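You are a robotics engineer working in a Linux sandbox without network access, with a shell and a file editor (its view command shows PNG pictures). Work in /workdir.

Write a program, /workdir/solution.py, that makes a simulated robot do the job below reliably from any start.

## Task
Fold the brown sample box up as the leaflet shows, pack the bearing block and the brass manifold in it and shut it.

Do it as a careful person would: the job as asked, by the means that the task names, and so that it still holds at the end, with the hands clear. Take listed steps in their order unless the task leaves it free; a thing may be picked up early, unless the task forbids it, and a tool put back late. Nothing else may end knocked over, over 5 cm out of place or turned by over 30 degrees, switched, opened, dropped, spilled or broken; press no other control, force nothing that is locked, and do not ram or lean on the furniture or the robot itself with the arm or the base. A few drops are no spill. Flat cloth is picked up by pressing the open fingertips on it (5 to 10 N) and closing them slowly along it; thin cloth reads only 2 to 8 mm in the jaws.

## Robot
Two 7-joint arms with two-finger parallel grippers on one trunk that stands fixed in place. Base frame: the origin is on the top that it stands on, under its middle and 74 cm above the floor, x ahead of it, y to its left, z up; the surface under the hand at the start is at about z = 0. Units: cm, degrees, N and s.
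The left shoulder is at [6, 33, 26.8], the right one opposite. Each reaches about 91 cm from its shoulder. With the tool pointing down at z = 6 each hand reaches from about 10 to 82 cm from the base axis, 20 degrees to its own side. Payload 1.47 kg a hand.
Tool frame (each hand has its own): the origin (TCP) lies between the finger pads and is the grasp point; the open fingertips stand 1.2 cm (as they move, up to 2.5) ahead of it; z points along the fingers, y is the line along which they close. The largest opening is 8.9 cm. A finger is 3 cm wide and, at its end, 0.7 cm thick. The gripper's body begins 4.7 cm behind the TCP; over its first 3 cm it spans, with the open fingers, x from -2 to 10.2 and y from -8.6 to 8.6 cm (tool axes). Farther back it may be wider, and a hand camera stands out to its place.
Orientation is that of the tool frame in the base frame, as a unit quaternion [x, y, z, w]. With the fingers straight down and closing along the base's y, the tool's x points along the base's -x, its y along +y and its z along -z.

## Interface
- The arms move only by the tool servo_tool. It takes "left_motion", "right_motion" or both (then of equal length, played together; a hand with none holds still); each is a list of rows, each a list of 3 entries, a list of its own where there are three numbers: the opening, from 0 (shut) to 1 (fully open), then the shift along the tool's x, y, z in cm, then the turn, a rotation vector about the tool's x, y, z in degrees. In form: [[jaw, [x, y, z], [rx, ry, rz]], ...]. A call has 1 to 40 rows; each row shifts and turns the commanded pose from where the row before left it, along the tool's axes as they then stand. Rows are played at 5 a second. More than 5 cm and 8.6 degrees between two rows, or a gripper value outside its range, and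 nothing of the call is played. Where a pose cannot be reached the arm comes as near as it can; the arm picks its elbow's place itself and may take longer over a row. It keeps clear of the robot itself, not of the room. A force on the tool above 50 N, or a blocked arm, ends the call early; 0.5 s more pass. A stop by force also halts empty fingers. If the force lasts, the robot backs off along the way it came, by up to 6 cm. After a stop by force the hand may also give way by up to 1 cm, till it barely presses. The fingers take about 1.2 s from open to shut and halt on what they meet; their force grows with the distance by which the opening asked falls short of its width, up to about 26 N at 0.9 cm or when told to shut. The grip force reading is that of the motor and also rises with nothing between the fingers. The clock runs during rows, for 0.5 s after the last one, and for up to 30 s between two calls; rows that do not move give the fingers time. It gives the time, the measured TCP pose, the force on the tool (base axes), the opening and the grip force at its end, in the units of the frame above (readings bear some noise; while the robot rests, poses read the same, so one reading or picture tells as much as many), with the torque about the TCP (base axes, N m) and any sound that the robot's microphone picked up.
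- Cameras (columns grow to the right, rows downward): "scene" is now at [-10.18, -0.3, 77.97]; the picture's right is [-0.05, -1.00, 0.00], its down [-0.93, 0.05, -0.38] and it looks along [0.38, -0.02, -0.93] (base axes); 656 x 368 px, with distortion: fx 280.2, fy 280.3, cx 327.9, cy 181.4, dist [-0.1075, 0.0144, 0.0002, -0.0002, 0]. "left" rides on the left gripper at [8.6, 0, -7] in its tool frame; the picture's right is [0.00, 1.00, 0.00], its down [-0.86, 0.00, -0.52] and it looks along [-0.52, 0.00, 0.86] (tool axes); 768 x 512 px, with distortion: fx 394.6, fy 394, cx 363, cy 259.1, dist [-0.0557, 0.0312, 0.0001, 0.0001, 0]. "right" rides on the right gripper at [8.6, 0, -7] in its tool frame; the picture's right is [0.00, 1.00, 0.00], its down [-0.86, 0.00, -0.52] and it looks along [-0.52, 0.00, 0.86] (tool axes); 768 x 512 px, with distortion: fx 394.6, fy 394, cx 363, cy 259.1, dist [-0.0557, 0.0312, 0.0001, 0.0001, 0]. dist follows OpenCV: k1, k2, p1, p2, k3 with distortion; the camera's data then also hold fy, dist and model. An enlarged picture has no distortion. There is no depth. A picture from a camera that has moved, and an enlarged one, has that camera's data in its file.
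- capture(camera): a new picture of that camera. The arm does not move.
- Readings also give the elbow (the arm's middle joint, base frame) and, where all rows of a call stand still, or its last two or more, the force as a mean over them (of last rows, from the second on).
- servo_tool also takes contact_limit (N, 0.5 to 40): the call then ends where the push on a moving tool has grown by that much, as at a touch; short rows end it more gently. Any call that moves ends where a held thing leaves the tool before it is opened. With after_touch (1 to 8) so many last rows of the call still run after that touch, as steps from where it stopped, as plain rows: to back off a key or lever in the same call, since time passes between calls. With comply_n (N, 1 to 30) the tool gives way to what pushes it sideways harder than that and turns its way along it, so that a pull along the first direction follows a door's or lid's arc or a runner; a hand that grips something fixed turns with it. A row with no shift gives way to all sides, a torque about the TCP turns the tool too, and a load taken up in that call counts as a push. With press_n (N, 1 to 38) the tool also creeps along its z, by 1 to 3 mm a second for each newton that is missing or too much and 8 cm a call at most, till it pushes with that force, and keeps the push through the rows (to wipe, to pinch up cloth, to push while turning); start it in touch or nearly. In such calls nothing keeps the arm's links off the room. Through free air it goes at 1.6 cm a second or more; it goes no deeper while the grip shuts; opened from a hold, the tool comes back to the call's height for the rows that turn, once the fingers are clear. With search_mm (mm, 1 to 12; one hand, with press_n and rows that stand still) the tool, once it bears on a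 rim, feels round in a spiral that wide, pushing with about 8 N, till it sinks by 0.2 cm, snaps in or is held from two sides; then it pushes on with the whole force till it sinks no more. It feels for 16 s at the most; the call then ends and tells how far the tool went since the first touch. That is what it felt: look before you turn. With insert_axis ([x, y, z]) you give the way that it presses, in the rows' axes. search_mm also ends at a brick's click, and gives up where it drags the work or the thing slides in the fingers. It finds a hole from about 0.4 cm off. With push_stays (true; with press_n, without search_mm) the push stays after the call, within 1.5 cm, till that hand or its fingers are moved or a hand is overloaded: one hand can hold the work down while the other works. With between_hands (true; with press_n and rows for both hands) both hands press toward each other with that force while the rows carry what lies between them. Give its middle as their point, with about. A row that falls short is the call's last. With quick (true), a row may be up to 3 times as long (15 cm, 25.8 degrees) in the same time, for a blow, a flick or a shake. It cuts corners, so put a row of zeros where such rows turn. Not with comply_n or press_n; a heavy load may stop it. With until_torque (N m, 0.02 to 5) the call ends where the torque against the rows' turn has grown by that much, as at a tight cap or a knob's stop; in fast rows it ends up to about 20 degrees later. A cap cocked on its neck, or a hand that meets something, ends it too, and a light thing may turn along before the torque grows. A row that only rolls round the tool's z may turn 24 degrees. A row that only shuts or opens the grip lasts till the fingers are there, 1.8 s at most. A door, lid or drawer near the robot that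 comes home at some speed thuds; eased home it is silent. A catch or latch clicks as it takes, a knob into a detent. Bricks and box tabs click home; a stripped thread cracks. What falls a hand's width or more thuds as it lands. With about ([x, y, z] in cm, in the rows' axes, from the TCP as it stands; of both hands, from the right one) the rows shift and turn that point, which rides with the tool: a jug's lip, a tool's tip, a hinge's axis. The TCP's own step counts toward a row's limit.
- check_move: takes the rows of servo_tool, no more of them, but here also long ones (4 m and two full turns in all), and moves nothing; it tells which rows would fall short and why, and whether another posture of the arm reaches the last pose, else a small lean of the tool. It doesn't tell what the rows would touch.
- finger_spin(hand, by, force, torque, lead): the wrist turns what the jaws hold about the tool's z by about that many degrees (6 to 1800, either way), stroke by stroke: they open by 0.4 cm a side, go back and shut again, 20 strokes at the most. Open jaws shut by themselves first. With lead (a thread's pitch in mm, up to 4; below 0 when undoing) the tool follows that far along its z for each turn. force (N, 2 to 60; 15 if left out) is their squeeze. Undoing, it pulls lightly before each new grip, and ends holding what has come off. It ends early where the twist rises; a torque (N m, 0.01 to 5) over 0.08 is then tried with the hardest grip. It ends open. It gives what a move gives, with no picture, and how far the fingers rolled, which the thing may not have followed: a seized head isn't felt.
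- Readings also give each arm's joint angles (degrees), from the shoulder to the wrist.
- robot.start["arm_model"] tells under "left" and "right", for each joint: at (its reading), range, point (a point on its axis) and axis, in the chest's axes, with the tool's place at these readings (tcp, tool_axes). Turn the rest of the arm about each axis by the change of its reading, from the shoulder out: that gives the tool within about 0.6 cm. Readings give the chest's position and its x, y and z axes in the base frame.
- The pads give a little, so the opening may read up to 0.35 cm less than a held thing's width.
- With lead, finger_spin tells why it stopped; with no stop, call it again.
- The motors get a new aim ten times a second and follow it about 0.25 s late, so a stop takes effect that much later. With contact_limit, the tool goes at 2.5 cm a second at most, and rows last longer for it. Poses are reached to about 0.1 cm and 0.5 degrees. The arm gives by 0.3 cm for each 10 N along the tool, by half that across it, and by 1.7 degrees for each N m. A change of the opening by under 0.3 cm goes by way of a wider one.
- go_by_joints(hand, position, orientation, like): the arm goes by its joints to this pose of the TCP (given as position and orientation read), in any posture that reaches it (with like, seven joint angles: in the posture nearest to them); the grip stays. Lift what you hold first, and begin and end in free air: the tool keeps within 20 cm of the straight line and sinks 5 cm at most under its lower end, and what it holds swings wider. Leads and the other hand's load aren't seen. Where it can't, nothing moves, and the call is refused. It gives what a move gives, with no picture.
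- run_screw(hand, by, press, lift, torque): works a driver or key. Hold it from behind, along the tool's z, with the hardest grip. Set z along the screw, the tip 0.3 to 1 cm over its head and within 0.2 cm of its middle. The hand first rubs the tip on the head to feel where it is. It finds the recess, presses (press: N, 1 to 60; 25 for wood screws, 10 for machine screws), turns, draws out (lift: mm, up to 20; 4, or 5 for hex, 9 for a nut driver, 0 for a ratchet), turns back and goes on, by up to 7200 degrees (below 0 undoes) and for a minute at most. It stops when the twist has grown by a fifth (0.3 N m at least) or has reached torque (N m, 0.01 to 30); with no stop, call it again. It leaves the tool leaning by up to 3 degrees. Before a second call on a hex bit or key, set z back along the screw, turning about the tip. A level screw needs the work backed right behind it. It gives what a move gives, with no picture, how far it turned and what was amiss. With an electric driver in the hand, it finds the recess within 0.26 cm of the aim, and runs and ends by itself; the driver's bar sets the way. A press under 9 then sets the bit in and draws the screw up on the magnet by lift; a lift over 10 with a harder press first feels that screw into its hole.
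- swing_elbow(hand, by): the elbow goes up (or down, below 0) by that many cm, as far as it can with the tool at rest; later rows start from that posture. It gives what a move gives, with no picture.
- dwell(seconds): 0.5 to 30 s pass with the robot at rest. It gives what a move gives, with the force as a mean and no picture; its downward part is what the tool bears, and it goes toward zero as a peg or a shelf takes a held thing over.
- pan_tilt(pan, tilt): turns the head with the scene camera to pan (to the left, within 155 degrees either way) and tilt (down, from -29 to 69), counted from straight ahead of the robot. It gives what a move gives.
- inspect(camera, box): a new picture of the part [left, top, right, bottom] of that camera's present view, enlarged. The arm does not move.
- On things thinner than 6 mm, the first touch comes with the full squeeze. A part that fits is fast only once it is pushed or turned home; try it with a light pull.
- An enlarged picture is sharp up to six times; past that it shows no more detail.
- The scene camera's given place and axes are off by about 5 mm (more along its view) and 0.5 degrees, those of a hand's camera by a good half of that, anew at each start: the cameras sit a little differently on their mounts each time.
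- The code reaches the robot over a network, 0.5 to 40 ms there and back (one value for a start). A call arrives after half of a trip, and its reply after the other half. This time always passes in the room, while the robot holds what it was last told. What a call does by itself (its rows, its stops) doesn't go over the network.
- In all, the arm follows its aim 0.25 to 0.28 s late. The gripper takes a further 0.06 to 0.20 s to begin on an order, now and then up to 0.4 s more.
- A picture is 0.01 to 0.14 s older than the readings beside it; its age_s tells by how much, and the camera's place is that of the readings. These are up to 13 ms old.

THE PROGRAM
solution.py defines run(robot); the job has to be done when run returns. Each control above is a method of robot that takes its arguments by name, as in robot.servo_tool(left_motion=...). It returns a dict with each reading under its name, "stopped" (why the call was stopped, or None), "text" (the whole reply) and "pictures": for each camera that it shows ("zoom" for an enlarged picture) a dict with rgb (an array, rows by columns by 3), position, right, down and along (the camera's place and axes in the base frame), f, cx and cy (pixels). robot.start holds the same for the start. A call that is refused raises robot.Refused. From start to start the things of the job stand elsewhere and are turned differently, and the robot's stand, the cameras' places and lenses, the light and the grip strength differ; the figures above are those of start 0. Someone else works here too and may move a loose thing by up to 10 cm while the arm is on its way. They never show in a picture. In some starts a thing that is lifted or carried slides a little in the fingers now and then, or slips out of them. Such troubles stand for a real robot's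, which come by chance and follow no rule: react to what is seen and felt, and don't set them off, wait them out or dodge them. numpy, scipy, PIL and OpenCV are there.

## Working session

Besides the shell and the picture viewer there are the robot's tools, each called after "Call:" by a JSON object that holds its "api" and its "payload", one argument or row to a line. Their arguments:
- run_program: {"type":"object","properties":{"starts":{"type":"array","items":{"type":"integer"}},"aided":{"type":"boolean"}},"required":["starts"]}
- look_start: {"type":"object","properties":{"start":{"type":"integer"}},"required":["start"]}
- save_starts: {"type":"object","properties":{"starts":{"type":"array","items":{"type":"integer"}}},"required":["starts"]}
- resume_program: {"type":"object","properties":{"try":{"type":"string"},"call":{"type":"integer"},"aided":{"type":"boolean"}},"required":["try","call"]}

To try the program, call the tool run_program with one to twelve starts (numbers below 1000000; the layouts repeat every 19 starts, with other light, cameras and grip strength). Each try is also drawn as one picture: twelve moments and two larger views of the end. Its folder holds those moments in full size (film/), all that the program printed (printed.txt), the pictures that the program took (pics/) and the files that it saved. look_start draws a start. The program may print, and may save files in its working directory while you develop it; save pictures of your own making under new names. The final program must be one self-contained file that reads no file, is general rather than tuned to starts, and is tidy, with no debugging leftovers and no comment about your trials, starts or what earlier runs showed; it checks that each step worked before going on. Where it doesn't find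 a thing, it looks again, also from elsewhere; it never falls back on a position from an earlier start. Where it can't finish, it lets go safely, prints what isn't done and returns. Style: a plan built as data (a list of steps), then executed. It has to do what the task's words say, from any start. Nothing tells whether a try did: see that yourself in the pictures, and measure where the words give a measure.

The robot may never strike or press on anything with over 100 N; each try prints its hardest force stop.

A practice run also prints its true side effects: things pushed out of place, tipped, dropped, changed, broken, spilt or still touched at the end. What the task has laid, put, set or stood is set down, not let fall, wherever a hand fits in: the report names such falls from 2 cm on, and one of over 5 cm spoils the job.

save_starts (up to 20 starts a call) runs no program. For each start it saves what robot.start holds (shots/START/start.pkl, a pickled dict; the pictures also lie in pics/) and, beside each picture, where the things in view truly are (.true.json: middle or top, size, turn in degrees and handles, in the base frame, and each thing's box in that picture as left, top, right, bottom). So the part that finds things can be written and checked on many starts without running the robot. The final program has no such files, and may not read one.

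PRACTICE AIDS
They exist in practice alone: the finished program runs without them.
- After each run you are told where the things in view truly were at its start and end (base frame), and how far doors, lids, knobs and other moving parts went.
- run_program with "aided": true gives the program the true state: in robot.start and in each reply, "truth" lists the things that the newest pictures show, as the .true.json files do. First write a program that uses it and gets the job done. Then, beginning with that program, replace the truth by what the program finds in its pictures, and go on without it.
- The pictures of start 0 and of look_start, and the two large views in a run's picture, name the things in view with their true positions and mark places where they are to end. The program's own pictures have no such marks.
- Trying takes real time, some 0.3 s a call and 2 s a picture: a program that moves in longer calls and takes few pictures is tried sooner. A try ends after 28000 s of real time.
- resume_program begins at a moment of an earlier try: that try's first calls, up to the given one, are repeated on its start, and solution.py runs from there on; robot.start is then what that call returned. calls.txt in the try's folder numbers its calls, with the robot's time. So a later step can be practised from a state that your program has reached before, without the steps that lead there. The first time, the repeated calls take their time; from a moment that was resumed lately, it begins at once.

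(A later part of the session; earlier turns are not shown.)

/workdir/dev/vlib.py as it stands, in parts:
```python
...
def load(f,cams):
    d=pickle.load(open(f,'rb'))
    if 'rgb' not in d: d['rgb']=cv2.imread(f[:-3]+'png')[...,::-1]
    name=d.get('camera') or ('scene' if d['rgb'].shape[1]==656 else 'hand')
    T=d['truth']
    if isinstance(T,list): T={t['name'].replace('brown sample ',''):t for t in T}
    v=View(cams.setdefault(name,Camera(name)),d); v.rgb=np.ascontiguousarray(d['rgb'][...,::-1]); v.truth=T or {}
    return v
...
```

```bash
cd /workdir; cat src/z_dev.py; cat src/c_arm.py
```

```text
# ---- development only
import pickle, base64, traceback, zlib, io, time as _time
np.set_printoptions(precision=2, suppress=True, linewidth=200)
_LOG = open('log.txt', 'w')
DEV = dict(calls=0, time=0.0, k=0, old={}, truth={}, stop=99, resume=None, t0=_time.time())
NAMES = {'box right side': 'far wall', 'box left side': 'near wall', 'box right back ear': 'far back ear', 'box left back ear': 'near back ear', 'box right front ear': 'far front ear', 'box left front ear': 'near front ear', 'box front wall': 'front', 'box wall top': 'strip', 'box inner wall': 'inner', 'box back wall': 'back', 'box lid': 'lid', 'box lid flap': 'flap', 'box right lid wing': 'far wing', 'box left lid wing': 'near wing'}
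def _ab(n): return {'far wing': 'fg', 'near wing': 'ng', 'flap': 'fl', 'bottom': 'bo'}.get(n) or ''.join(w[0] for w in n.split())
_print = print
def log(*a): _print('%5.0f' % DEV['time'], *a, file=_LOG, flush=True)
def note(r):
    DEV['time'] = r.get('time', DEV['time'])
    extra = [l for l in r['text'].split('\n') if l and 'as far as the arm can: row 1\n' not in l + '\n' and not l.startswith(('time', 'left_', 'right_', 'chest', 'head', 'left joints', 'right joints', 'stops so far'))]
    if extra: log('   >>', ' | '.join(extra)[:240])
class Counting:
    def __init__(s, robot): s.r = robot; s.start = DEV['resume']['start'] if DEV['resume'] else robot.start; s.Refused = robot.Refused
    def __getattr__(s, name):
        def f(**kw):
            DEV['calls'] += 1
            return getattr(s.r, name)(**kw)
        return f
def keep(reply, camera):
    DEV['k'] += 1
    pic = reply['pictures'][camera]; T = {t['name'].replace('brown sample ', ''): t for t in reply.get('truth') or []}
    cv2.imwrite('p%02d.png' % DEV['k'], pic['rgb'][:, :, ::-1])
    pickle.dump(dict({k: v for k, v in pic.items() if k != 'rgb'}, truth=T, camera=camera), open('p%02d.pkl' % DEV['k'], 'wb'))
    DEV['truth'].update(T); old = DEV['old']
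    ch = {NAMES[k]: t['now'] for k, t in T.items() if k in NAMES and abs(t['now'] - old.get(NAMES[k], 0)) > 1.5}
    old.update(ch)
    if ch: log('  [%d%s]' % (DEV['k'], camera[0]), ' '.join('%s=%.0f' % (_ab(k), v) for k, v in ch.items()))
def told(thing, share=None):
    T = DEV['truth']; t = T.get({'manifold': 'brass manifold'}.get(thing.name, thing.name)); e = ''; p = thing.place
    if t:
        true = Place(*t['centre'][:2], t['yaw'] + (90 if thing.name == 'leaflet' else 0))
        if thing.name == 'box' and t['centre'][2] > 1 and 'box lid' in T: true = Place(*T['box lid']['centre'][:2], t['yaw']).moved(0, -21.15)
        e = 'err %.2f %.2f %.1f' % (p.x - true.x, p.y - true.y, wrap(p.yaw - true.yaw, thing.shape.period))
    old = DEV.setdefault('seen', {}); ch = {n: a for n, a in thing.angles.items() if thing.name == 'box' and abs(a - old.get(n, 0)) > 1.5}; old.update(ch)
    line = '%s (%.1f %.1f %.1f) %s %s' % (thing.name, *p, e, ' '.join('%s=%.0f' % (_ab(n), a) for n, a in ch.items()))
    log('  <%d>' % DEV['k'], line, '' if share is None else 'sh %.2f' % share)
def show(hand, tag='', frame=None):
    f = frame or BASE; p, R, _ = hand.pose
    log('  ', tag, hand.name[0], 'tip', f.local(p + R @ TIP), 'err', (p - hand.aim.p) @ f.axes, 'F', (hand.force @ f.axes).round().astype(int), 'w', hand.width, hand.reading('joint angles').round().astype(int))
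def _slim(r): return {k: v for k, v in r.items() if k not in ('pictures', 'truth')}
def skipped(job, number, step):
    table, rig, S = job.table, job.rig, DEV['resume']
    if S:
        if number < S['number']: return True
        for t, (place, home, angles) in zip(table.things, S['things']): t.place, t.home, t.angles = place and Place(*place), home and Place(*home), angles
        for n, (tint, mount) in S['cameras'].items(): table.cameras[n].tint, table.cameras[n].mount = tint, mount
        for h, a in zip(rig.hands, S['aims']): h.aim = Pose(*a); h.astray = False
        table.bare = S['bare']; job.hold = S['hold'] and Hold(*S['hold']); job.locked = number > 14; job.set_aside = [table.things[i] for i in S['aside']]
        rig.readings = S['readings']; rig.heard = S['heard']; DEV.update(S['dev'], resume=None)
    if number >= DEV['stop']: return True
    log('== %d %s  call %d  real %.0f' % (number, step.name, DEV['calls'], _time.time() - DEV['t0']))
    pickle.dump(dict(number=number, start=_slim(rig.robot.start), readings=_slim(rig.readings), heard=rig.heard, bare=table.bare, hold=job.hold and tuple(job.hold),
                     things=[(t.place and tuple(t.place), t.home and tuple(t.home), t.angles) for t in table.things], aims=[tuple(h.aim) for h in rig.hands],
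                     cameras={n: (c.tint, c.mount) for n, c in table.cameras.items()}, aside=[table.things.index(t) for t in job.set_aside],
                     dev={k: DEV[k] for k in ('calls', 'time', 'k', 'old')}), open('state%02d.pkl' % number, 'wb'))
_run = run
def run(robot):
    try: _run(Counting(robot))
    except Exception: log(traceback.format_exc()); raise
    log('END call %d real %.0f' % (DEV['calls'], _time.time() - DEV['t0']))
if 'dry' not in __import__('os').getcwd(): print = lambda *a: log('PRINT', str(a[0])[:100]) if not str(a[0]).startswith('Trying') else None
# ---------------------------------------------------------------- arms

class Linkage:
    """The joints of one arm, to tell beforehand where it reaches and what it would touch."""

    def __init__(self, model, chest):
        self.zero = np.array(model['at'])
        self.low, self.high = np.array(model['range']).T + [[3], [-3]]
        self.points = np.array(model['point']) + chest
        self.axes = np.array([unit(axis) for axis in model['axis']])
        self.tcp = np.array(model['tcp']) + chest
        self.tool = Rotation.from_matrix(np.array(model['tool_axes']).T).as_matrix()
        self.shoulder, self.foot = self.points[1], self.points[0] * [1, 1, 0]

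    def forward(self, joints):
        """The tool's pose, and a point and the direction of each joint's axis."""
        turns = Rotation.from_rotvec(self.axes * np.radians(joints - self.zero)[:, None]).as_matrix()
        R, shift, points, axes = np.eye(3), np.zeros(3), np.empty((7, 3)), np.empty((7, 3))
        for i in range(7):
            points[i], axes[i] = R @ self.points[i] + shift, R @ self.axes[i]
            R = R @ turns[i]
            shift = points[i] - R @ self.points[i]
        return Pose(R @ self.tcp + shift, R @ self.tool), points, axes

    def solve(self, pose, joints):
        """Joint angles near the given ones that reach the pose, or None."""
        for count in range(30):
            now, points, axes = self.forward(joints)
            miss = np.r_[pose.p - now.p, 20 * Rotation.from_matrix(pose.R @ now.R.T).as_rotvec()]
            if np.linalg.norm(miss) < 0.05:
                return joints
            jacobian = np.vstack([np.cross(axes, now.p - points).T, 20 * axes.T])
            elbow_up = np.eye(7)[2] * np.radians(np.clip(-joints[2], -10, 10)) * (count < 3)
            step = np.degrees(elbow_up + jacobian.T @ np.linalg.solve(jacobian @ jacobian.T + 2 * np.eye(6), miss - jacobian @ elbow_up))
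            joints = np.clip(joints + step * min(1, 25 / np.abs(step).max()), self.low, self.high)
        return None

    def posture(self, pose):
        """Joint angles that reach the pose with the elbow up, or None."""
        bearing = azimuth(pose.p - WRIST * pose.R[:, 2] - self.foot)
        seed = np.array([self.axes[0][2] * bearing, -10, 0, 120, 0, 70, 0])
        found = [self.solve(pose, seed + np.r_[np.zeros(6), roll]) for roll in (-120, 0, 120)]
        found = [joints for joints in found if joints is not None and abs(joints[2]) < 35]
        return min(found, key=lambda joints: np.abs(joints - seed)[:6].sum(), default=None)

    def follow(self, poses, joints):
        """The joint angles all along the poses, starting from these, or None where one is out of reach."""
        along = []
        for pose in poses:
            joints = None if joints is None else self.solve(pose, joints)
            if joints is None or abs(joints[2]) > 60 or np.linalg.norm(pose.p - WRIST * pose.R[:, 2] - self.shoulder) < 21:
                return None
            along.append(joints)
        return along

    def balls(self, joints, opening):
        """Balls (x, y, z, radius) that cover the hand and the forearm."""
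        pose, points, _ = self.forward(joints)
        hand = [(-3.3, 0, -10, 2.6), (5, 0, -9, 2.5), (9, 0, -8.2, 2.8)]
        hand += [(0, 0, z, 4.7) for z in (-16, -21, -25)]
        for side in (-1, 1):
            hand += [(x, side * (opening / 2 + 0.5), z, 0.8) for x in (-0.8, 0.8) for z in (1.3, -0.5)]
            hand += [(0, side * (3.4 + 0.4 * opening), -5.4, 1.7), (0, side * 2.2, -7.5, 3), (0, side * 2.2, -11.5, 3.2)]
        hand = np.array(hand)
        hand[:, :3] = hand[:, :3] @ pose.R.T + pose.p
        forearm = np.linspace(points[5], points[3], 6)[:4]
        return np.vstack([hand, np.c_[forearm, np.full(4, 5.0)]])


class Rig:
    """The robot and its newest readings."""

    def __init__(self, robot):
        self.robot = robot
        self.readings = robot.start
        self.heard = ''
        self.left, self.right = self.hands = Hand(self, 'left'), Hand(self, 'right')

    def call(self, control, **arguments):
        try:
            self.readings = getattr(self.robot, control)(**arguments)
        except self.robot.Refused as refusal:
            raise Trouble(f'{control} was refused: {refusal}')
        self.heard += self.readings.get('heard') or ''
        note(self.readings)  #D
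        if self.readings['stopped']:
            for hand in self.hands:
                hand.take_aim_from_readings()
        return self.readings['stopped']

    def play(self, ways, step=4.5, swivel=8.0, rest=0, carrying=False, at_best=False, **options):
        """Moves the hands together along their ways. Returns whether a touch or their reach ended that early."""
        ways = {hand: divide([hand.aim, *way], step, swivel) for hand, way in ways.items()}
        count = max(len(way) for way in ways.values()) + rest
        for hand, way in ways.items():
            way += (way[-1:] or [hand.aim]) * (count - len(way))
        while any(ways.values()):
            aims = {hand: [hand.aim] for hand in self.hands}
            rows = {f'{hand.name}_motion': [hand.row_to(pose) for pose in way[:40]] for hand, way in ways.items()}
            stopped = self.call('servo_tool', **rows, **options)
            if 'out of reach' in self.readings['text']:
                for hand in ways:
                    hand.take_aim_from_readings()
                if not at_best:
                    raise Trouble('a pose was out of reach')
                return True
            if stopped and 'left the tool' in stopped:
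                if carrying:
                    raise Trouble('what was held slipped from the fingers')
                row = re.search(r'row (\d+)', self.readings['text'])
                aims.update({hand: way[int(row.group(1)) if row else 1:] or way[-1:] for hand, way in ways.items()})
                return self.play(aims, step + 0.1, swivel + 0.1, **options)
            if stopped and 'contact_limit' in options:
                return True
            if stopped:
                raise Trouble(stopped)
            ways = {hand: way[40:] for hand, way in ways.items()}
        return False


class Hand:
    """One arm with its gripper; aim is the pose that it was last told, and astray whether a stop has made that unsure."""

    def __init__(self, rig, name):
        self.rig, self.name = rig, name
        self.side = 1 if name == 'left' else -1
        self.arm = Linkage(rig.readings['arm_model'][name], np.array(rig.readings['chest position']))
        self.aim = self.pose._replace(opening=min(OPEN, self.width))
        self.loaded, self.astray = False, True

    def reading(self, what):
        return np.array(self.rig.readings[f'{self.name}_{what}'], float)

    @property
    def pose(self):
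        return Pose(self.reading('position'), Rotation.from_quat(self.reading('orientation')).as_matrix())

    @property
    def width(self):
        return float(self.reading('gripper_width'))

    @property
    def force(self):
        return self.reading('mean force' if f'{self.name}_mean force' in self.rig.readings else 'contact_force')

    def at(self, tool_point):
        return self.pose.p + self.pose.R @ tool_point

    def kept_off(self, pose):
        """The pose, moved outward where the wrist would be too near the arm's own foot."""
        outward = (pose.p - WRIST * pose.R[:, 2] - self.arm.foot) * (1, 1, 0)
        return pose._replace(p=pose.p + max(0, 26 - np.linalg.norm(outward)) * unit(outward))

    def take_aim_from_readings(self):
        self.aim, self.astray = self.pose._replace(opening=self.aim.opening), True

    def row_to(self, pose):
        last, self.aim = self.aim, pose
        return [float(np.clip(pose.opening / OPEN, 0, 1)), (last.R.T @ (pose.p - last.p)).tolist(),
                np.degrees(Rotation.from_matrix(last.R.T @ pose.R).as_rotvec()).tolist()]

    def move(self, *way, **options):
        return self.rig.play({self: way}, **options)

    def shift(self, by, **options):
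        return self.move(self.aim._replace(p=self.aim.p + by), **options)

    def grip(self, opening):
        self.move(self.aim._replace(opening=opening))
        if opening > self.width + 0.5:
            self.move(rest=4)

    def travel(self, pose, height=37):
        """Goes to a pose in free air by way of a height that clears what stands on the table, and keeps the elbow up."""
        if np.linalg.norm(self.aim.p - pose.p) < 2 and np.trace(self.aim.R.T @ pose.R) > 2.99:
            return
        risen, above = raised(self.aim, height), raised(pose, height)
        if self.astray:
            self.move(risen, at_best=True)
            self.go_by_joints(self.aim, self.reading('joint angles'))
        if abs(self.reading('joint angles')[2]) > 35:
            self.move(risen, at_best=True)
            self.rig.call('swing_elbow', hand=self.name, by=30)
            show(self, 'elbow')  #D
        if self.arm.follow(divide([self.aim, risen, above, pose], 8, 20), self.reading('joint angles')):
            self.move(risen, above, pose)
            return
        risen, above = raised(risen, 37), raised(above, 37)
        joints = self.arm.posture(above)
        if joints is None:
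            raise Trouble(f'the {self.name} arm does not reach {pose.p.round()}')
        self.move(risen, at_best=True)
        log('   by joints', self.name, self.reading('joint angles').round(), joints.round())  #D
        self.go_by_joints(above, joints)
        self.move(pose)

    def centre_elbow(self):
        joints = self.arm.posture(self.aim)
        if joints is not None and np.abs(joints - self.reading('joint angles')).max() < 60:
            self.go_by_joints(self.aim, joints)

    def go_by_joints(self, pose, joints):
        stopped = self.rig.call('go_by_joints', hand=self.name, position=pose.p.tolist(),
                                orientation=Rotation.from_matrix(pose.R).as_quat().tolist(), like=joints.tolist())
        if stopped:
            raise Trouble(stopped)
        self.aim, self.astray = pose._replace(opening=self.aim.opening), False

    def let_go(self):
        """Sets down what the hand carries, frees what it grips and draws back."""
        if self.loaded and self.width > 1:
            self.shift(-self.aim.p[2] * Z, step=0.5, contact_limit=5)
        self.loaded = False
        if self.width > self.aim.opening + 0.15:
            self.grip(min(OPEN, self.width + 2))
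        if self.aim.p[2] < 24:
            self.move(backed(self.aim, 6), raised(backed(self.aim, 6), 24), step=3, at_best=True)

    def bear_down(self, newtons):
        """Presses straight down, without pushing sideways, on what the fingertips touch."""
        for _ in range(9):
            miss = newtons * Z - self.force
            if abs(miss[2]) < 3 and np.hypot(*miss[:2]) < 2.5:
                return
            self.shift(np.clip(-miss * [0.04, 0.04, 0.022], -0.3, 0.3), step=0.3, rest=3)
            show(self, 'bear')  #D
        if self.force[2] < 0.7 * newtons:
            raise Trouble(f'the {self.name} hand found nothing to press on')
```

```bash
cd /workdir; cat > /tmp/ang.py <<'E'
import pickle,sys,glob
for run,ks in (('066_start13',(57,58)),('066_start0',(62,63)),('067_start29',(61,62,63)),('067_start24',(63,64)),('067_start20',(107,108))):
    for k in ks:
        T=pickle.load(open(f'runs/{run}/p{k:02d}.pkl','rb'))['truth']
        print(run,k,' '.join('%s=%.1f'%(n.replace('box ','').replace(' ','_'),t['now']) for n,t in T.items() if 'now' in t and abs(t['now'])>1))
E
python /tmp/ang.py; sed -n '/^27[4-9]/p;/^28[0-1]/p' runs/066_start13/calls.txt | cut -c1-150; sed -n '/^27[8-9]/p;/^28[0-4]/p' runs/067_start29/calls.txt | cut -c1-150; head -5 runs/067_start29/calls.txt | cut -c1-200
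```

```text
066_start13 57 left_back_ear=85.7 right_back_ear=86.0 right_side=84.8 left_side=86.4 left_front_ear=87.5 right_front_ear=86.6 front_wall=48.2 wall_top=9.4
066_start13 58 right_back_ear=85.9 left_back_ear=85.7 right_side=85.2 left_side=86.6 left_front_ear=87.5 right_front_ear=86.6 front_wall=51.9 inner_wall=30.5
066_start0 62 left_back_ear=85.1 right_back_ear=85.9 left_side=86.6 right_side=85.2 left_front_ear=86.8 right_front_ear=86.3 front_wall=48.9 wall_top=3.0
066_start0 63 left_back_ear=85.0 right_back_ear=85.8 left_side=87.0 right_side=85.7 left_front_ear=86.8 right_front_ear=86.3 front_wall=51.9 inner_wall=32.1
067_start29 61 left_back_ear=85.1 right_back_ear=86.0 left_side=85.6 right_side=84.5 left_front_ear=86.1 right_front_ear=86.5 front_wall=48.0 wall_top=7.8
067_start29 62 left_back_ear=85.1 right_back_ear=86.0 left_side=86.1 right_side=84.9 left_front_ear=86.1 right_front_ear=86.5 front_wall=51.9 inner_wall=55.4
067_start29 63 left_back_ear=85.0 right_back_ear=85.9 left_side=86.1 right_side=84.9 left_front_ear=84.2 right_front_ear=85.7 front_wall=40.8 inner_wall=70.5
067_start24 63 left_back_ear=85.8 right_back_ear=85.4 left_side=85.8 right_side=84.3 left_front_ear=86.2 right_front_ear=85.4 front_wall=48.2 wall_top=3.4
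067_start24 64 left_back_ear=85.7 right_back_ear=85.4 left_side=86.3 right_side=85.1 left_front_ear=86.2 right_front_ear=85.4 front_wall=51.9 inner_wall=57.0 wall_top=29.4
067_start20 107 left_back_ear=86.0 right_back_ear=85.9 left_side=85.8 right_side=84.8 right_front_ear=86.8 left_front_ear=86.0 front_wall=44.5 wall_top=3.6
067_start20 108 left_back_ear=86.0 right_back_ear=85.9 left_side=86.3 right_side=85.3 right_front_ear=86.8 left_front_ear=86.0 front_wall=51.4 inner_wall=56.0
274 465.0 s capture
275 466.5 s servo_tool
276 475.0 s servo_tool
277 481.9 s servo_tool
278 487.5 s dwell
279 489.2 s servo_tool
280 492.7 s servo_tool
281 492.7 s capture
278 494.3 s capture
279 503.1 s servo_tool
280 510.1 s servo_tool
281 515.6 s dwell
282 517.3 s servo_tool
283 520.9 s servo_tool
284 520.9 s capture
1 1.2 s servo_tool
2 2.4 s pan_tilt
3 3.1 s servo_tool
4 3.8 s go_by_joints
5 9.4 s servo_tool
```

```bash
cd /workdir; cat src/x1.py; cat dev/build.py; python - <<'E'
import pickle
T=pickle.load(open('runs/067_start29/p62.pkl','rb'))['truth']
for n in ('box','box inner wall','box front wall','box left front ear'): print(n,T[n])
E
```

```text
def _run(robot):
    job=Job(robot); rig=job.rig; skipped(job,3,PLAN[3]); box=job.box
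    def see():
        r=robot.capture(camera='scene'); t=[t for t in r['truth'] if t['name'].endswith('sample box')][0]
        old=box.place; box.place=Place(*t['centre'][:2],t['yaw']); log('   box went',old.local(box.place.origin)[:2],'%.0f'%(box.place.yaw-old.yaw))
    see()
    P={rig.left:(0,11,0),rig.right:(0,-12,0)}; R=down(-3); O=[0]
    def ways(place,*zs): return {h:[place.tool(np.array(p)+z*Z,R,finger_reach(O[0])*Z,O[0]) for z in zs] for h,p in P.items()}
    def S(tag):
        log(tag,*['%s z%.2f F%s'%(h.name[0],h.at(finger_reach(h.width)*Z)[2],h.force.round()) for h in P])
    for h,w in ways(box.place,16).items(): h.travel(w[0])
    for name,z,step,o,lean,opt in [('pn8',.2,.5,0,0,dict(press_n=8)),('pos',-.05,.5,0,0,{}),('pos',-.05,.3,0,0,{}),('pn12',.1,.5,0,0,dict(press_n=12)),
        ('open pos',-.05,.5,5,0,{}),('open cl',-.05,.5,5,0,dict(contact_limit=20)),('open pn6',.2,.5,5,0,dict(press_n=6)),('open pn6',.2,1,5,0,dict(press_n=6)),
        ('corner cl',.2,.5,0,15,dict(contact_limit=20)),('corner pn6',.45,.5,0,15,dict(press_n=6)),('corner pos',.2,.5,0,15,{})]:
        s=1 if box.place.x<21 else -1; O[0]=o; R=down(-3,lean,40)
        rig.play(ways(box.place,3,1),rest=4)
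        rig.play(ways(box.place,z),step=.3,rest=2); S('== %s %s %d pressed'%(name,step,s))
        try: rig.play(ways(box.place.moved(7*s,0),z),step=step,rest=1,**opt)
        except Trouble as t: log('T',t)
        S('   done')
        rig.play({h:[raised(h.pose._replace(opening=o),6)] for h in P}); see()
"""build.py final | build.py [stop=N] [resume=RUN:STEP] [extra=file] [out=file]"""
import sys,glob,pickle,base64,zlib,re
opt=dict((a.split('=')+[''])[:2] for a in sys.argv[1:])
src=''.join(open(f).read() for f in sorted(glob.glob('/workdir/src/[a-g]_*.py')))
if 'final' in opt:
    src=''.join(l for l in src.splitlines(True) if not l.rstrip().endswith('#D'))
else:
    src+=open('/workdir/src/z_dev.py').read()
    if 'stop' in opt: src+="DEV['stop']=%s\n"%opt['stop']
    if 'resume' in opt:
        r,n=opt['resume'].split(':'); f,=glob.glob('/workdir/runs/%s/state%02d.pkl'%(r,int(n))); raw=open(f,'rb').read()
        src+="DEV['resume']=pickle.loads(zlib.decompress(base64.b64decode(%r)))\n"%base64.b64encode(zlib.compress(raw))
        print('resume',f.split('/')[-2],'call',pickle.loads(raw)['dev']['calls'])
    if 'extra' in opt: src+=open(opt['extra']).read()
compile(src,'solution.py','exec')
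open(opt.get('out','/workdir/solution.py'),'w').write(src); print(len(src.splitlines()),'lines')
box {'name': 'brown sample box', 'centre': [27.2, -2.7, 0.1], 'size': [17.3, 16.3, 0.3], 'yaw': -2.0, 'tilt': 0, 'foot_top_z': [0.0, 0.3]}
box inner wall {'name': 'brown sample box inner wall', 'centre': [26.9, -12.3, 7.0], 'handles': [[26.9, -10.9, 8.3]], 'moves': 'turns', 'axis': [-1.0, 0.03, 0.0], 'pivot': [26.8, -14.3, 5.2], 'now': 55.4, 'shut_open': [90.0, 0.0]}
box front wall {'name': 'brown sample box front wall', 'centre': [26.9, -12.5, 2.3], 'moves': 'turns', 'axis': [-1.0, 0.03, 0.0], 'pivot': [26.9, -10.8, 0.2], 'now': 51.9, 'shut_open': [90.0, 0.0]}
box left front ear {'name': 'brown sample box left front ear', 'centre': [21.0, -10.5, 3.1], 'handles': [[23.3, -10.7, 2.2]], 'moves': 'turns', 'axis': [-0.07, 0.0, 1.0], 'pivot': [18.1, -10.2, 3.0], 'now': 86.1, 'shut_open': [90.0, 0.0]}
```

```bash
cd /workdir; cat src/e_moves.py src/d_table.py
```

```text
# ---------------------------------------------------------------- moving things about

Carry = namedtuple('Carry', 'hand grasp way target')
DRAG_YIELD = 0.85                # share of the fingers' way that dragged card goes along


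class Mover:
    """Carries, slides, drags and pushes the things of the table."""

    def __init__(self, rig, table):
        self.rig, self.table = rig, table

    def hands_near(self, place):
        return sorted(self.rig.hands, key=lambda hand: np.linalg.norm(hand.arm.foot - place.origin))

    def make_room_for(self, hand):
        other, = set(self.rig.hands) - {hand}
        self.table.look_out(other, LOOKOUTS[2])

    def carries(self, thing, targets, floor, routes, also):
        """Ways to carry the thing to one of the targets, each with its clearance; upright grasps and low ways first."""
        table = self.table
        solids, later = table.solids(thing), table.solids(thing, also)
        length, width, _ = np.ptp(thing.corners(BASE)[0], axis=0)
        loose, grasps = width + (1.4 if floor else 2.5), []
        for along, lean, hand, camera in product((0, -2.4, 2.4), (0, -20, 15), self.hands_near(thing.place), (0, 180)):
            R = down(camera, lean, camera)
            tcp = np.array([along, 0, 0.25 + finger_reach(width) * cosd(lean) + 1.5 * abs(sind(lean))])
            grasp = thing.place.tool(tcp, R, np.zeros(3), width + (1.8 if along else 3))
            room = table.clearance(hand, [raised(grasp, 37), grasp], solids)
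            if room > -0.2:
                grasps.append((room, hand, R, tcp, grasp))
        for target, (room, hand, R, tcp, grasp) in product(targets, grasps):
            if not 20 < np.linalg.norm(target.origin - hand.arm.foot) < 72 or hand.side * target.y < -22:
                continue
            end = target.tool(tcp + floor * Z, R, np.zeros(3), loose)
            room = min(room, table.clearance(hand, [raised(end, 30), end], later))
            load = [np.r_[R.T @ (np.array([x, 0, width / 2]) - tcp), width / 2] for x in np.linspace(-1, 1, 5) * (length - width) / 2]
            for lift, route in product((4, 8, 12, 17, 22, 30), routes) if room > -0.2 else ():
                height = tcp[2] + lift
                way = [Pose(np.r_[grasp.p[:2], height], grasp.R, width)]
                way += divide(way + [Pose(np.r_[xy, height], end.R) for xy in (*route, end.p[:2])], 8, 45)
                way[1:-1] = map(hand.kept_off, way[1:-1])
                on_way = table.clearance(hand, way, solids, load)
                yield min(room, on_way - 0.5), Carry(hand, grasp, way + [end], target)
                if on_way > 1.5 or (on_way == -np.inf and lift > 12):
                    break

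    def carry(self, thing, targets, floor=0.0, routes=((),), also=()):
        """Picks the thing up and sets it down at the first target that can be reached."""
        table, hand = self.table, None
        for _ in range(4):
            planned = thing.place
            carry = first_clear(self.carries(thing, targets, floor, routes, also), f'carry the {thing.name}')
            hover = raised(carry.grasp, 15)
            if hand is carry.hand and np.linalg.norm(hand.aim.p - hover.p) < 2 and np.trace(hand.aim.R.T @ hover.R) > 2.9:
                break
            hand = carry.hand
            self.make_room_for(hand)
            hand.travel(hover)
            if not table.follow(thing, table.views(hand.name)):
                table.survey([thing])
        else:
            raise Trouble(f'the {thing.name} does not stay where it is seen')
        *way, end = carry.way
        log('   carry', thing.name, hand.name, np.array(carry.target), 'lift %.0f' % way[0].p[2], len(way), 'z', end.R[:, 2])  #D
        hand.move(hover, raised(carry.grasp, carry.grasp.p[2] + thing.corners(BASE)[0][:, 2].max() + 1))
        thing.lost = True
        if hand.move(carry.grasp, contact_limit=12):
            raise Trouble(f'the fingers met something on their way to the {thing.name}')
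        hand.grip(0)
        table.views(hand.name); log('   GRASP', thing.name, DEV['k'])  #D
        if not -0.7 < hand.width - way[0].opening < 1.0:
            raise Trouble(f'the {thing.name} is not in the fingers')
        hand.loaded = True
        hand.move(*(pose._replace(opening=0) for pose in (*way, raised(end, min(way[-1].p[2], end.p[2] + 8)))), step=3, carrying=True)
        for newtons in (5, 12):
            if hand.aim.p[2] > end.p[2] + 0.5:
                hand.shift((end.p[2] - 0.1 - hand.aim.p[2]) * Z, step=0.4, contact_limit=newtons, carrying=True)
        thing.place = carry.target
        show(hand, 'set')  #D
        hand.grip(end.opening)
        hand.loaded = False
        hand.move(raised(hand.aim, 15))
        if not table.follow(thing, table.views(hand.name)) or thing.place.distance(carry.target) > 3:
            raise Trouble(f'the {thing.name} does not lie where it was put')

    def slides(self, target):
        """Grips on a side edge of the leaflet's board from which it can be slid to the target."""
        table, leaflet = self.table, self.table.leaflet
        slope = np.array([cosd(60), 0, sind(60)])
        everything, others = table.solids(), table.solids(leaflet)
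        for (tilt, height), hand, camera in product(((20, 15), (45, 15), (45, 26), (65, 26)), self.rig.hands, (1, -1)):
            R = tool_axes(-hand.side * cosd(tilt) * Y - sind(tilt) * slope, camera * slope)
            point = np.array([-9.5, hand.side * 20, CARD / 2]) + height * slope
            grip, end = (place.tool(point, R, np.zeros(3), 5.5) for place in (leaflet.place, target))
            way = [raised(backed(grip, 8), 40), backed(grip, 8), grip]
            room = min(table.clearance(hand, way, everything),
                       table.clearance(hand, [grip, end, backed(end, 8), raised(backed(end, 8), 40)], others))
            yield room, (hand, point, R)

    def slide_leaflet(self, target):
        """Slides the leaflet by a side edge of its board."""
        table, leaflet = self.table, self.table.leaflet
        hand, point, R = first_clear(self.slides(target), 'slide the leaflet')
        log('   slide', hand.name, point, R[:, 2], R[:, 0], np.array(target))  #D
        self.make_room_for(hand)

        def grip_at(place, opening=None):
            return place.tool(point, R, np.zeros(3), opening)

        hand.travel(backed(grip_at(leaflet.place, 5.5), 8), 40)
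        seen = leaflet.place
        if not table.follow(leaflet, table.views('scene')) or not leaflet.place.near(seen, 3, 10):
            raise Trouble('the leaflet is not where it was')
        hand.move(backed(grip_at(leaflet.place), 4), grip_at(leaflet.place), step=2)
        hand.grip(0)
        if not 0.1 < hand.width < 1:
            raise Trouble('the leaflet is not in the fingers')
        distance, leaflet.lost = leaflet.place.distance(target), True
        way = [grip_at(leaflet.place.toward(target, part)) for part in between(0, 1, int(distance) + 3)]
        hand.move(*way[:-2], carrying=True)
        if hand.move(*way[-2:], contact_limit=4, carrying=True):
            hand.shift(-0.2 * unit(target.origin - leaflet.place.origin))
        hand.grip(5.5)
        leaflet.place = target
        hand.move(backed(hand.aim, 8))
        if not table.follow(leaflet, table.views('scene')) or not leaflet.place.near(target, 2, 6):
            raise Trouble('the leaflet did not go along')
        table.look_out(hand)

    def pressed_spots(self, hand, target):
        """Where the hand could press on flat card to drag the box, with its tool's turn and the card's width around.

        The bottom is left out, as it judders under a finger.
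        """
        box, spots = self.table.box, []
        flat = [(0, 21, 8), (0, 27, 7), (4, 20, 3.5), (-4, 20, 3.5)]
        if box.angles.get('bottom', 0) < 5:
            flat += [(0, 12.3, 7)]
        if box.angles.get('front', 0) < 10:
            flat += [(0, -12.3, 7), (0, -16, 6), (4.5, -12.3, 4), (4.5, -16, 4)]
        if max(box.angles.values(), default=0) < 10:
            flat += [(6, 11.5, 5), (6.5, 22, 6), (9.5, 23, 3)] + [(10.8, y, 3.5) for y in (-10, -5, 0, 5, 10)]
        for (x, y, width), lean in product(flat, (0, 12)):
            point = box.place.world((x, y, 0))
            toward = azimuth(unit(point) + unit(point - hand.arm.foot))
            R = box.place.axes.T @ down(wrap(box.place.yaw - target.yaw) / 2, lean, toward)
            if np.linalg.norm(point) > 11 and np.linalg.norm(point - hand.arm.foot) > 19:
                spots.append(((x, y, 0), R, width - 0.2 * lean))
        return spots

    def drags(self, target):
        """Ways to drag the box toward the target, with both hands or else with one; the longest and firmest first."""
        table, box = self.table, self.table.box
        solids, choices = table.solids(box), []
        left, right = ([(hand, *spot) for spot in self.pressed_spots(hand, target)] for hand in self.rig.hands)
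        for a, b in product(left, right):
            apart = box.place.world(a[1]) - box.place.world(b[1])
            if apart[1] > 14 and a[1][1] - b[1][1] > 14:
                choices.append((20 + min(a[3], b[3]) + 0.1 * (a[1][1] - b[1][1]) + 0.1 * (a[3] + b[3]), [a, b]))
        choices += [(spot[3] - 0.2 * np.hypot(spot[1][0], spot[1][1] - 7), [spot]) for spot in left + right]
        rooms = {}
        for _, presses in sorted(choices, key=lambda choice: -choice[0]):
            goal = target if len(presses) == 2 else target._replace(yaw=box.place.yaw)
            travel = max(np.linalg.norm(goal.world(point) - box.place.world(point)) for _, point, _, _ in presses)
            goal = box.place.toward(goal, min(1, 2.5 * min(press[3] for press in presses) / max(travel, 0.1)))
            for hand, point, R, _ in presses:
                if (hand, id(R)) not in rooms:
                    start, end = (place.tool(point + 0.5 * Z, R, opening=0) for place in (box.place, goal))
                    rooms[hand, id(R)] = table.clearance(hand, [raised(start, 22), start, end], solids)
            yield min(rooms[hand, id(R)] for hand, _, R, _ in presses), (presses, goal)

    def drag_box(self, target, distance=0.6, angle=2):
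        """Drags the open box over the table under pressing fingertips."""
        table, box = self.table, self.table.box
        for _ in range(16):
            if box.place.near(target, distance, angle):
                return
            presses, goal = first_clear(self.drags(target), 'drag the box')
            log('   drag', [(h.name, p, R[:, 2].round(1)) for h, p, R, _ in presses], np.array(goal))  #D
            hands, planned = [press[0] for press in presses], box.place

            def ways(place, *heights):
                return {hand: [place.tool(point + (z + 1.4 * np.hypot(*R[:2, 2]) / 2) * Z, R, opening=0) for z in heights]
                        for hand, point, R, _ in presses}

            if len(hands) == 1:
                self.make_room_for(hands[0])
            hovers = ways(planned, 16)
            if any(np.linalg.norm(hand.aim.p - way[0].p) > 3 for hand, way in hovers.items()):
                for hand in sorted(hands, key=lambda hand: hand.side * (hand.aim.p[1] - hovers[hand][0].p[1])):
                    hand.travel(hovers[hand][0], 37 if hand.aim.p[2] > 30 else 18)
                self.see_box(table.views(*(hand.name for hand in hands), 'scene'))
                if not box.place.near(planned, 2, 6):
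                    continue
            self.rig.play(ways(box.place, 3, 1), rest=1)
            self.rig.play(ways(box.place, CARD - 0.35), step=0.3, rest=1)
            for hand in hands: show(hand, 'pressed')  #D
            travel = max(0.3, *(np.linalg.norm(goal.world(point) - box.place.world(point)) for _, point, _, _ in presses))
            steps = int(3 * travel) + 2
            along = [ways(box.place.toward(goal, part), CARD - 0.35) for part in between(0, (1 + 0.25 / travel) / DRAG_YIELD, steps)]
            self.rig.play({hand: [way[hand][0] for way in along] for hand in hands}, rest=1, contact_limit=30)
            done = np.argmin([sum(np.linalg.norm(way[hand][0].p - hand.aim.p) for hand in hands) for way in along])
            for hand in hands: show(hand, 'dragged')  #D
            self.rig.play({hand: [raised(hand.aim, 3.5), raised(hand.aim, 18.5)] for hand in hands})
            box.place = box.place.toward(goal, (done + 1) / steps)
            self.see_box(table.views(*(hand.name for hand in hands), 'scene'))
        raise Trouble('the box did not come to its place')

    def see_box(self, views):
        if not self.table.follow(self.table.box, views):
            raise Trouble('lost sight of the box')

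    def pushes(self, start, end):
        """Ways to push the shut box with the spread fingers from one place to another along one of its axes."""
        table, box, shift = self.table, self.table.box, start.local(end.origin)
        everything, others, toward = table.solids(box, box.corners(start)), table.solids(box), azimuth(shift)
        for lean, hand, camera in product((0, 15, -12), self.hands_near(start), (toward, toward + 180)):
            R = down(camera, lean, toward + 180)
            behind, pushed = (place.tool(2.2 * Z - gap * unit(shift), R, finger_reach(OPEN) * Z, OPEN)
                              for place, gap in ((start, 12), (end, 10.2)))
            yield min(table.clearance(hand, [raised(behind, 37), behind], everything),
                      table.clearance(hand, [behind, pushed, raised(pushed, 30)], others)), (hand, behind, pushed, end)

    def push_routes(self, targets):
        """The first pushes of routes that take the box to one of the targets in one or two legs."""
        table, box = self.table, self.table.box
        obstacles = [np.vstack(thing.corners()) for thing in (table.leaflet, table.rail, table.stapler, *table.stand)]
        for target, axis in product(targets, (Y, X)):
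            corner = box.place.moved(*(box.place.local(target.origin) * axis)[:2])
            legs = [(a, b) for a, b in ((box.place, corner), (corner, target)) if a.distance(b) > 1.5]
            passed = [box.rim(a.toward(b, part))[:, 0] for a, b in legs for part in (0.3, 0.6, 1)]
            if legs and not footprint(obstacles, np.vstack(passed), 0.5).any():
                best = [max(self.pushes(*leg), key=lambda option: min(option[0], 1)) for leg in legs]
                yield min(room for room, _ in best), best[0][1]

    def push_box(self, targets):
        """Pushes the shut box once, toward the first of the targets that can be reached."""
        hand, behind, end, place = first_clear(self.push_routes(targets), 'push the box aside', 0.4)
        log('   push', hand.name, np.array(place), end.R[:, 0], end.R[:, 2])  #D
        self.make_room_for(hand)
        hand.travel(raised(behind, 10))
        hand.move(behind, end, step=1.2)
        hand.move(end._replace(p=end.p + unit(behind.p - end.p)), raised(end, 22))
        self.table.box.place = place
        self.see_box(self.table.views(hand.name, 'scene'))


# ---------------------------------------------------------------- the table

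LOOKOUTS = [(33, 42, 56), (60, 17, 54), (44, 58, 50), (28, 18, 56)]    # of the left camera; the right one's are mirrored
REACHED = (-10, 72, -70, 75)                                           # the area that is searched


class Table:
    """What is known of the table and of the things on it."""

    def __init__(self, rig):
        self.rig = rig
        self.cameras = {name: Camera(name) for name in ('scene', 'left', 'right')}
        self.leaflet, self.rail, self.box = Thing('leaflet', LEAFLET, {'board': 60}), Thing('rail', RAIL), Thing('box', BLANK)
        self.loose = Thing('stapler', STAPLER), Thing('bearing block', BLOCK), Thing('manifold', MANIFOLD)
        self.stapler, self.block, self.manifold = self.loose
        self.things = [self.leaflet, self.rail, self.box, *self.loose]
        self.stand = [Thing('post', POST, place=BASE)]
        self.stand += [Thing('foot', FOOT, place=Place(*hand.arm.foot[:2], 0)) for hand in rig.hands]
        self.grid = grid_of(-20, 80, -80, 100, 1)
        self.bare = np.zeros(self.grid.shape[:2], bool)

    def views(self, *names):
        replies = {name: self.rig.robot.capture(camera=name) for name in names}
        for name in names: keep(replies[name], name)  #D
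        views = [View(self.cameras[name], reply['pictures'][name]) for name, reply in replies.items()]
        for view in views:
            self.bare |= sample(view.scores['table'], view.project(self.grid)) > 0.7
        return views

    def look_out(self, hand, lookout=LOOKOUTS[0]):
        """Lifts the hand out of the way, its camera looking straight down."""
        R = down(0) @ turn(Y, CAMERA_PITCH)
        hand.travel(BASE.tool(np.multiply(lookout, (1, hand.side, 1)), R, CAMERA, 0))

    def survey(self, wanted, at_least=1):
        """Finds these things, looking from more places for as long as one of them is missing."""
        views, missing = [], [thing for thing in self.things if thing in wanted]
        for count, lookout in enumerate(LOOKOUTS, 1):
            for hand in sorted(self.rig.hands, key=lambda hand: hand.side * hand.aim.p[1]):
                self.look_out(hand, lookout)
            views += self.views('left', 'right', 'scene') if count == 1 else self.views('left', 'right')
            for thing in missing[:] if count >= at_least else []:
                yaws = range(-75, 76, 4) if thing in (self.leaflet, self.rail) else range(0, thing.shape.period, 8)
                if find(thing, views, REACHED, yaws, self.hiding(thing, missing)):
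                    if thing is self.leaflet:
                        fit(thing, views, cameras=[self.cameras['scene']], reaches=(2.5, 1.5, 0.8, 0.4))
                    elif thing not in self.loose:
                        fit(thing, views)
                    thing.home, thing.lost = thing.home or thing.place, False
                    missing.remove(thing)
                    told(thing)  #D
            if not missing:
                break
        for thing in (self.leaflet, self.box, *self.loose):
            if thing.place:
                self.bare |= footprint(thing.corners(), self.grid, 2)
        if missing:
            raise Trouble('could not find the ' + ' and the '.join(thing.name for thing in missing))

    def hiding(self, thing, missing=()):
        """The things that could be taken for this one."""
        others = [self.leaflet, self.block, self.manifold] if thing in self.loose else []
        return self.stand[1:] + [other for other in others if other.place and other not in (thing, *missing)]

    def follow(self, thing, views, hinges=()):
        """Fits the thing near where it was last seen. Returns whether it was found there."""
        place, angles, thing.lost = thing.place, thing.angles, True
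        share = fit(thing, views, hinges, reaches=(1.2, 0.7, 0.4))
        if share < 0.8 or (thing in self.loose and not thing.place.near(place, 1, 10)):
            thing.place, thing.angles = place, angles
            yaws = place.yaw + (np.arange(-90, 90, 10) if thing in self.loose else np.arange(-40, 41, 4))
            area = place.x - 14, place.x + 14, place.y - 14, place.y + 14
            if not find(thing, views, area, yaws, self.hiding(thing), hinges):
                log('   LOST', thing.name, '%.2f' % share)  #D
                return False
            fit(thing, views, hinges, reaches=(0.7, 0.4))
        told(thing, share)  #D
        thing.lost = False
        return True

    def room_before(self, place):
        """How far ahead the table is free for folding with the leaflet at this place."""
        x, y, z = self.leaflet.rim(place)[:, 0].T
        return (x - 0.58 * z)[(y > -32) & (y < 22) & (z < 9)].min(initial=50)

    def place_of(self, station):
        return Place(min(station.x, self.room_before(self.leaflet.place) - station.room), station.y, 0)

    def solids(self, but=None, also=()):
        """The sides of the convex parts of all things but one, and where each part's sides begin."""
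        parts = list(also)
        for thing in self.things + self.stand:
            if thing is not but and thing.place:
                corners = thing.corners()
                parts += [np.vstack([corners[0], corners[0] * (1, 1, 0)])] if len(corners) == 1 else corners
        if but is not self.leaflet:
            parts.append(self.leaflet.place.world([(x, y, z) for y in (-13, 13) for x, z in ((-9.5, 0), (9.7, 0), (5, 25))]))
        sides = [ConvexHull(part).equations for part in parts]
        return np.vstack(sides), np.cumsum([0] + [len(part) for part in sides[:-1]])

    def clearance(self, hand, way, solids, load=()):
        """How near the arm, and balls given in its tool frame, come to the solids along the way; -inf if out of reach."""
        poses = way[:1] + divide(way, 5, 20)
        postures = hand.arm.follow(poses, hand.arm.posture(poses[0]))
        if postures is None:
            return -np.inf
        balls = [hand.arm.balls(joints, pose.opening) for joints, pose in zip(postures, poses)]
        balls += [np.r_[pose.p + pose.R @ ball[:3], ball[3]] for pose in poses for ball in load]
        balls, (sides, starts) = np.vstack(balls), solids
        return (np.maximum.reduceat(balls[:, :3] @ sides[:, :3].T + sides[:, 3], starts, axis=1).min(axis=1) - balls[:, 3]).min()

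    def spots(self, thing, zones, margin, turns=(0,)):
        """The places on the bare table where the thing keeps a margin to all zones, a choice with the nearest first."""
        room = cv2.distanceTransform(np.uint8(self.bare & ~footprint(zones, self.grid)), cv2.DIST_L2, 5)
        spots = []
        for yaw in thing.place.yaw + np.array(turns):
            outline = np.unique(np.int32(np.round(thing.rim(Place(0, 0, yaw))[::3, 0, :2])), axis=0)
            least = np.min([np.roll(room, -offset, axis=(0, 1)) for offset in outline], axis=0)
            spots += [Place(x, y, yaw) for x, y, _ in self.grid[::2, ::2][least[::2, ::2] > margin]]
        chosen = []
        for spot in sorted(spots, key=lambda spot: spot.distance(thing.place) + 0.05 * abs(spot.yaw - thing.place.yaw)):
            if len(chosen) < 30 and not any(spot.near(other, 5, 1) for other in chosen):
                chosen.append(spot)
        return chosen


def first_clear(options, what, wanted=1.0, least=-0.2):
    """Of (clearance, choice) pairs, the first choice that leaves the wanted room, else the roomiest."""
    best = least, None
    for clearance, choice in options:
        if clearance > wanted:
            return choice
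        if clearance > best[0]:
            best = clearance, choice
    if best[1] is None:
        raise Trouble(f'found no way to {what}')
    log('   tight %.2f to' % best[0], what)  #D
    return best[1]
```

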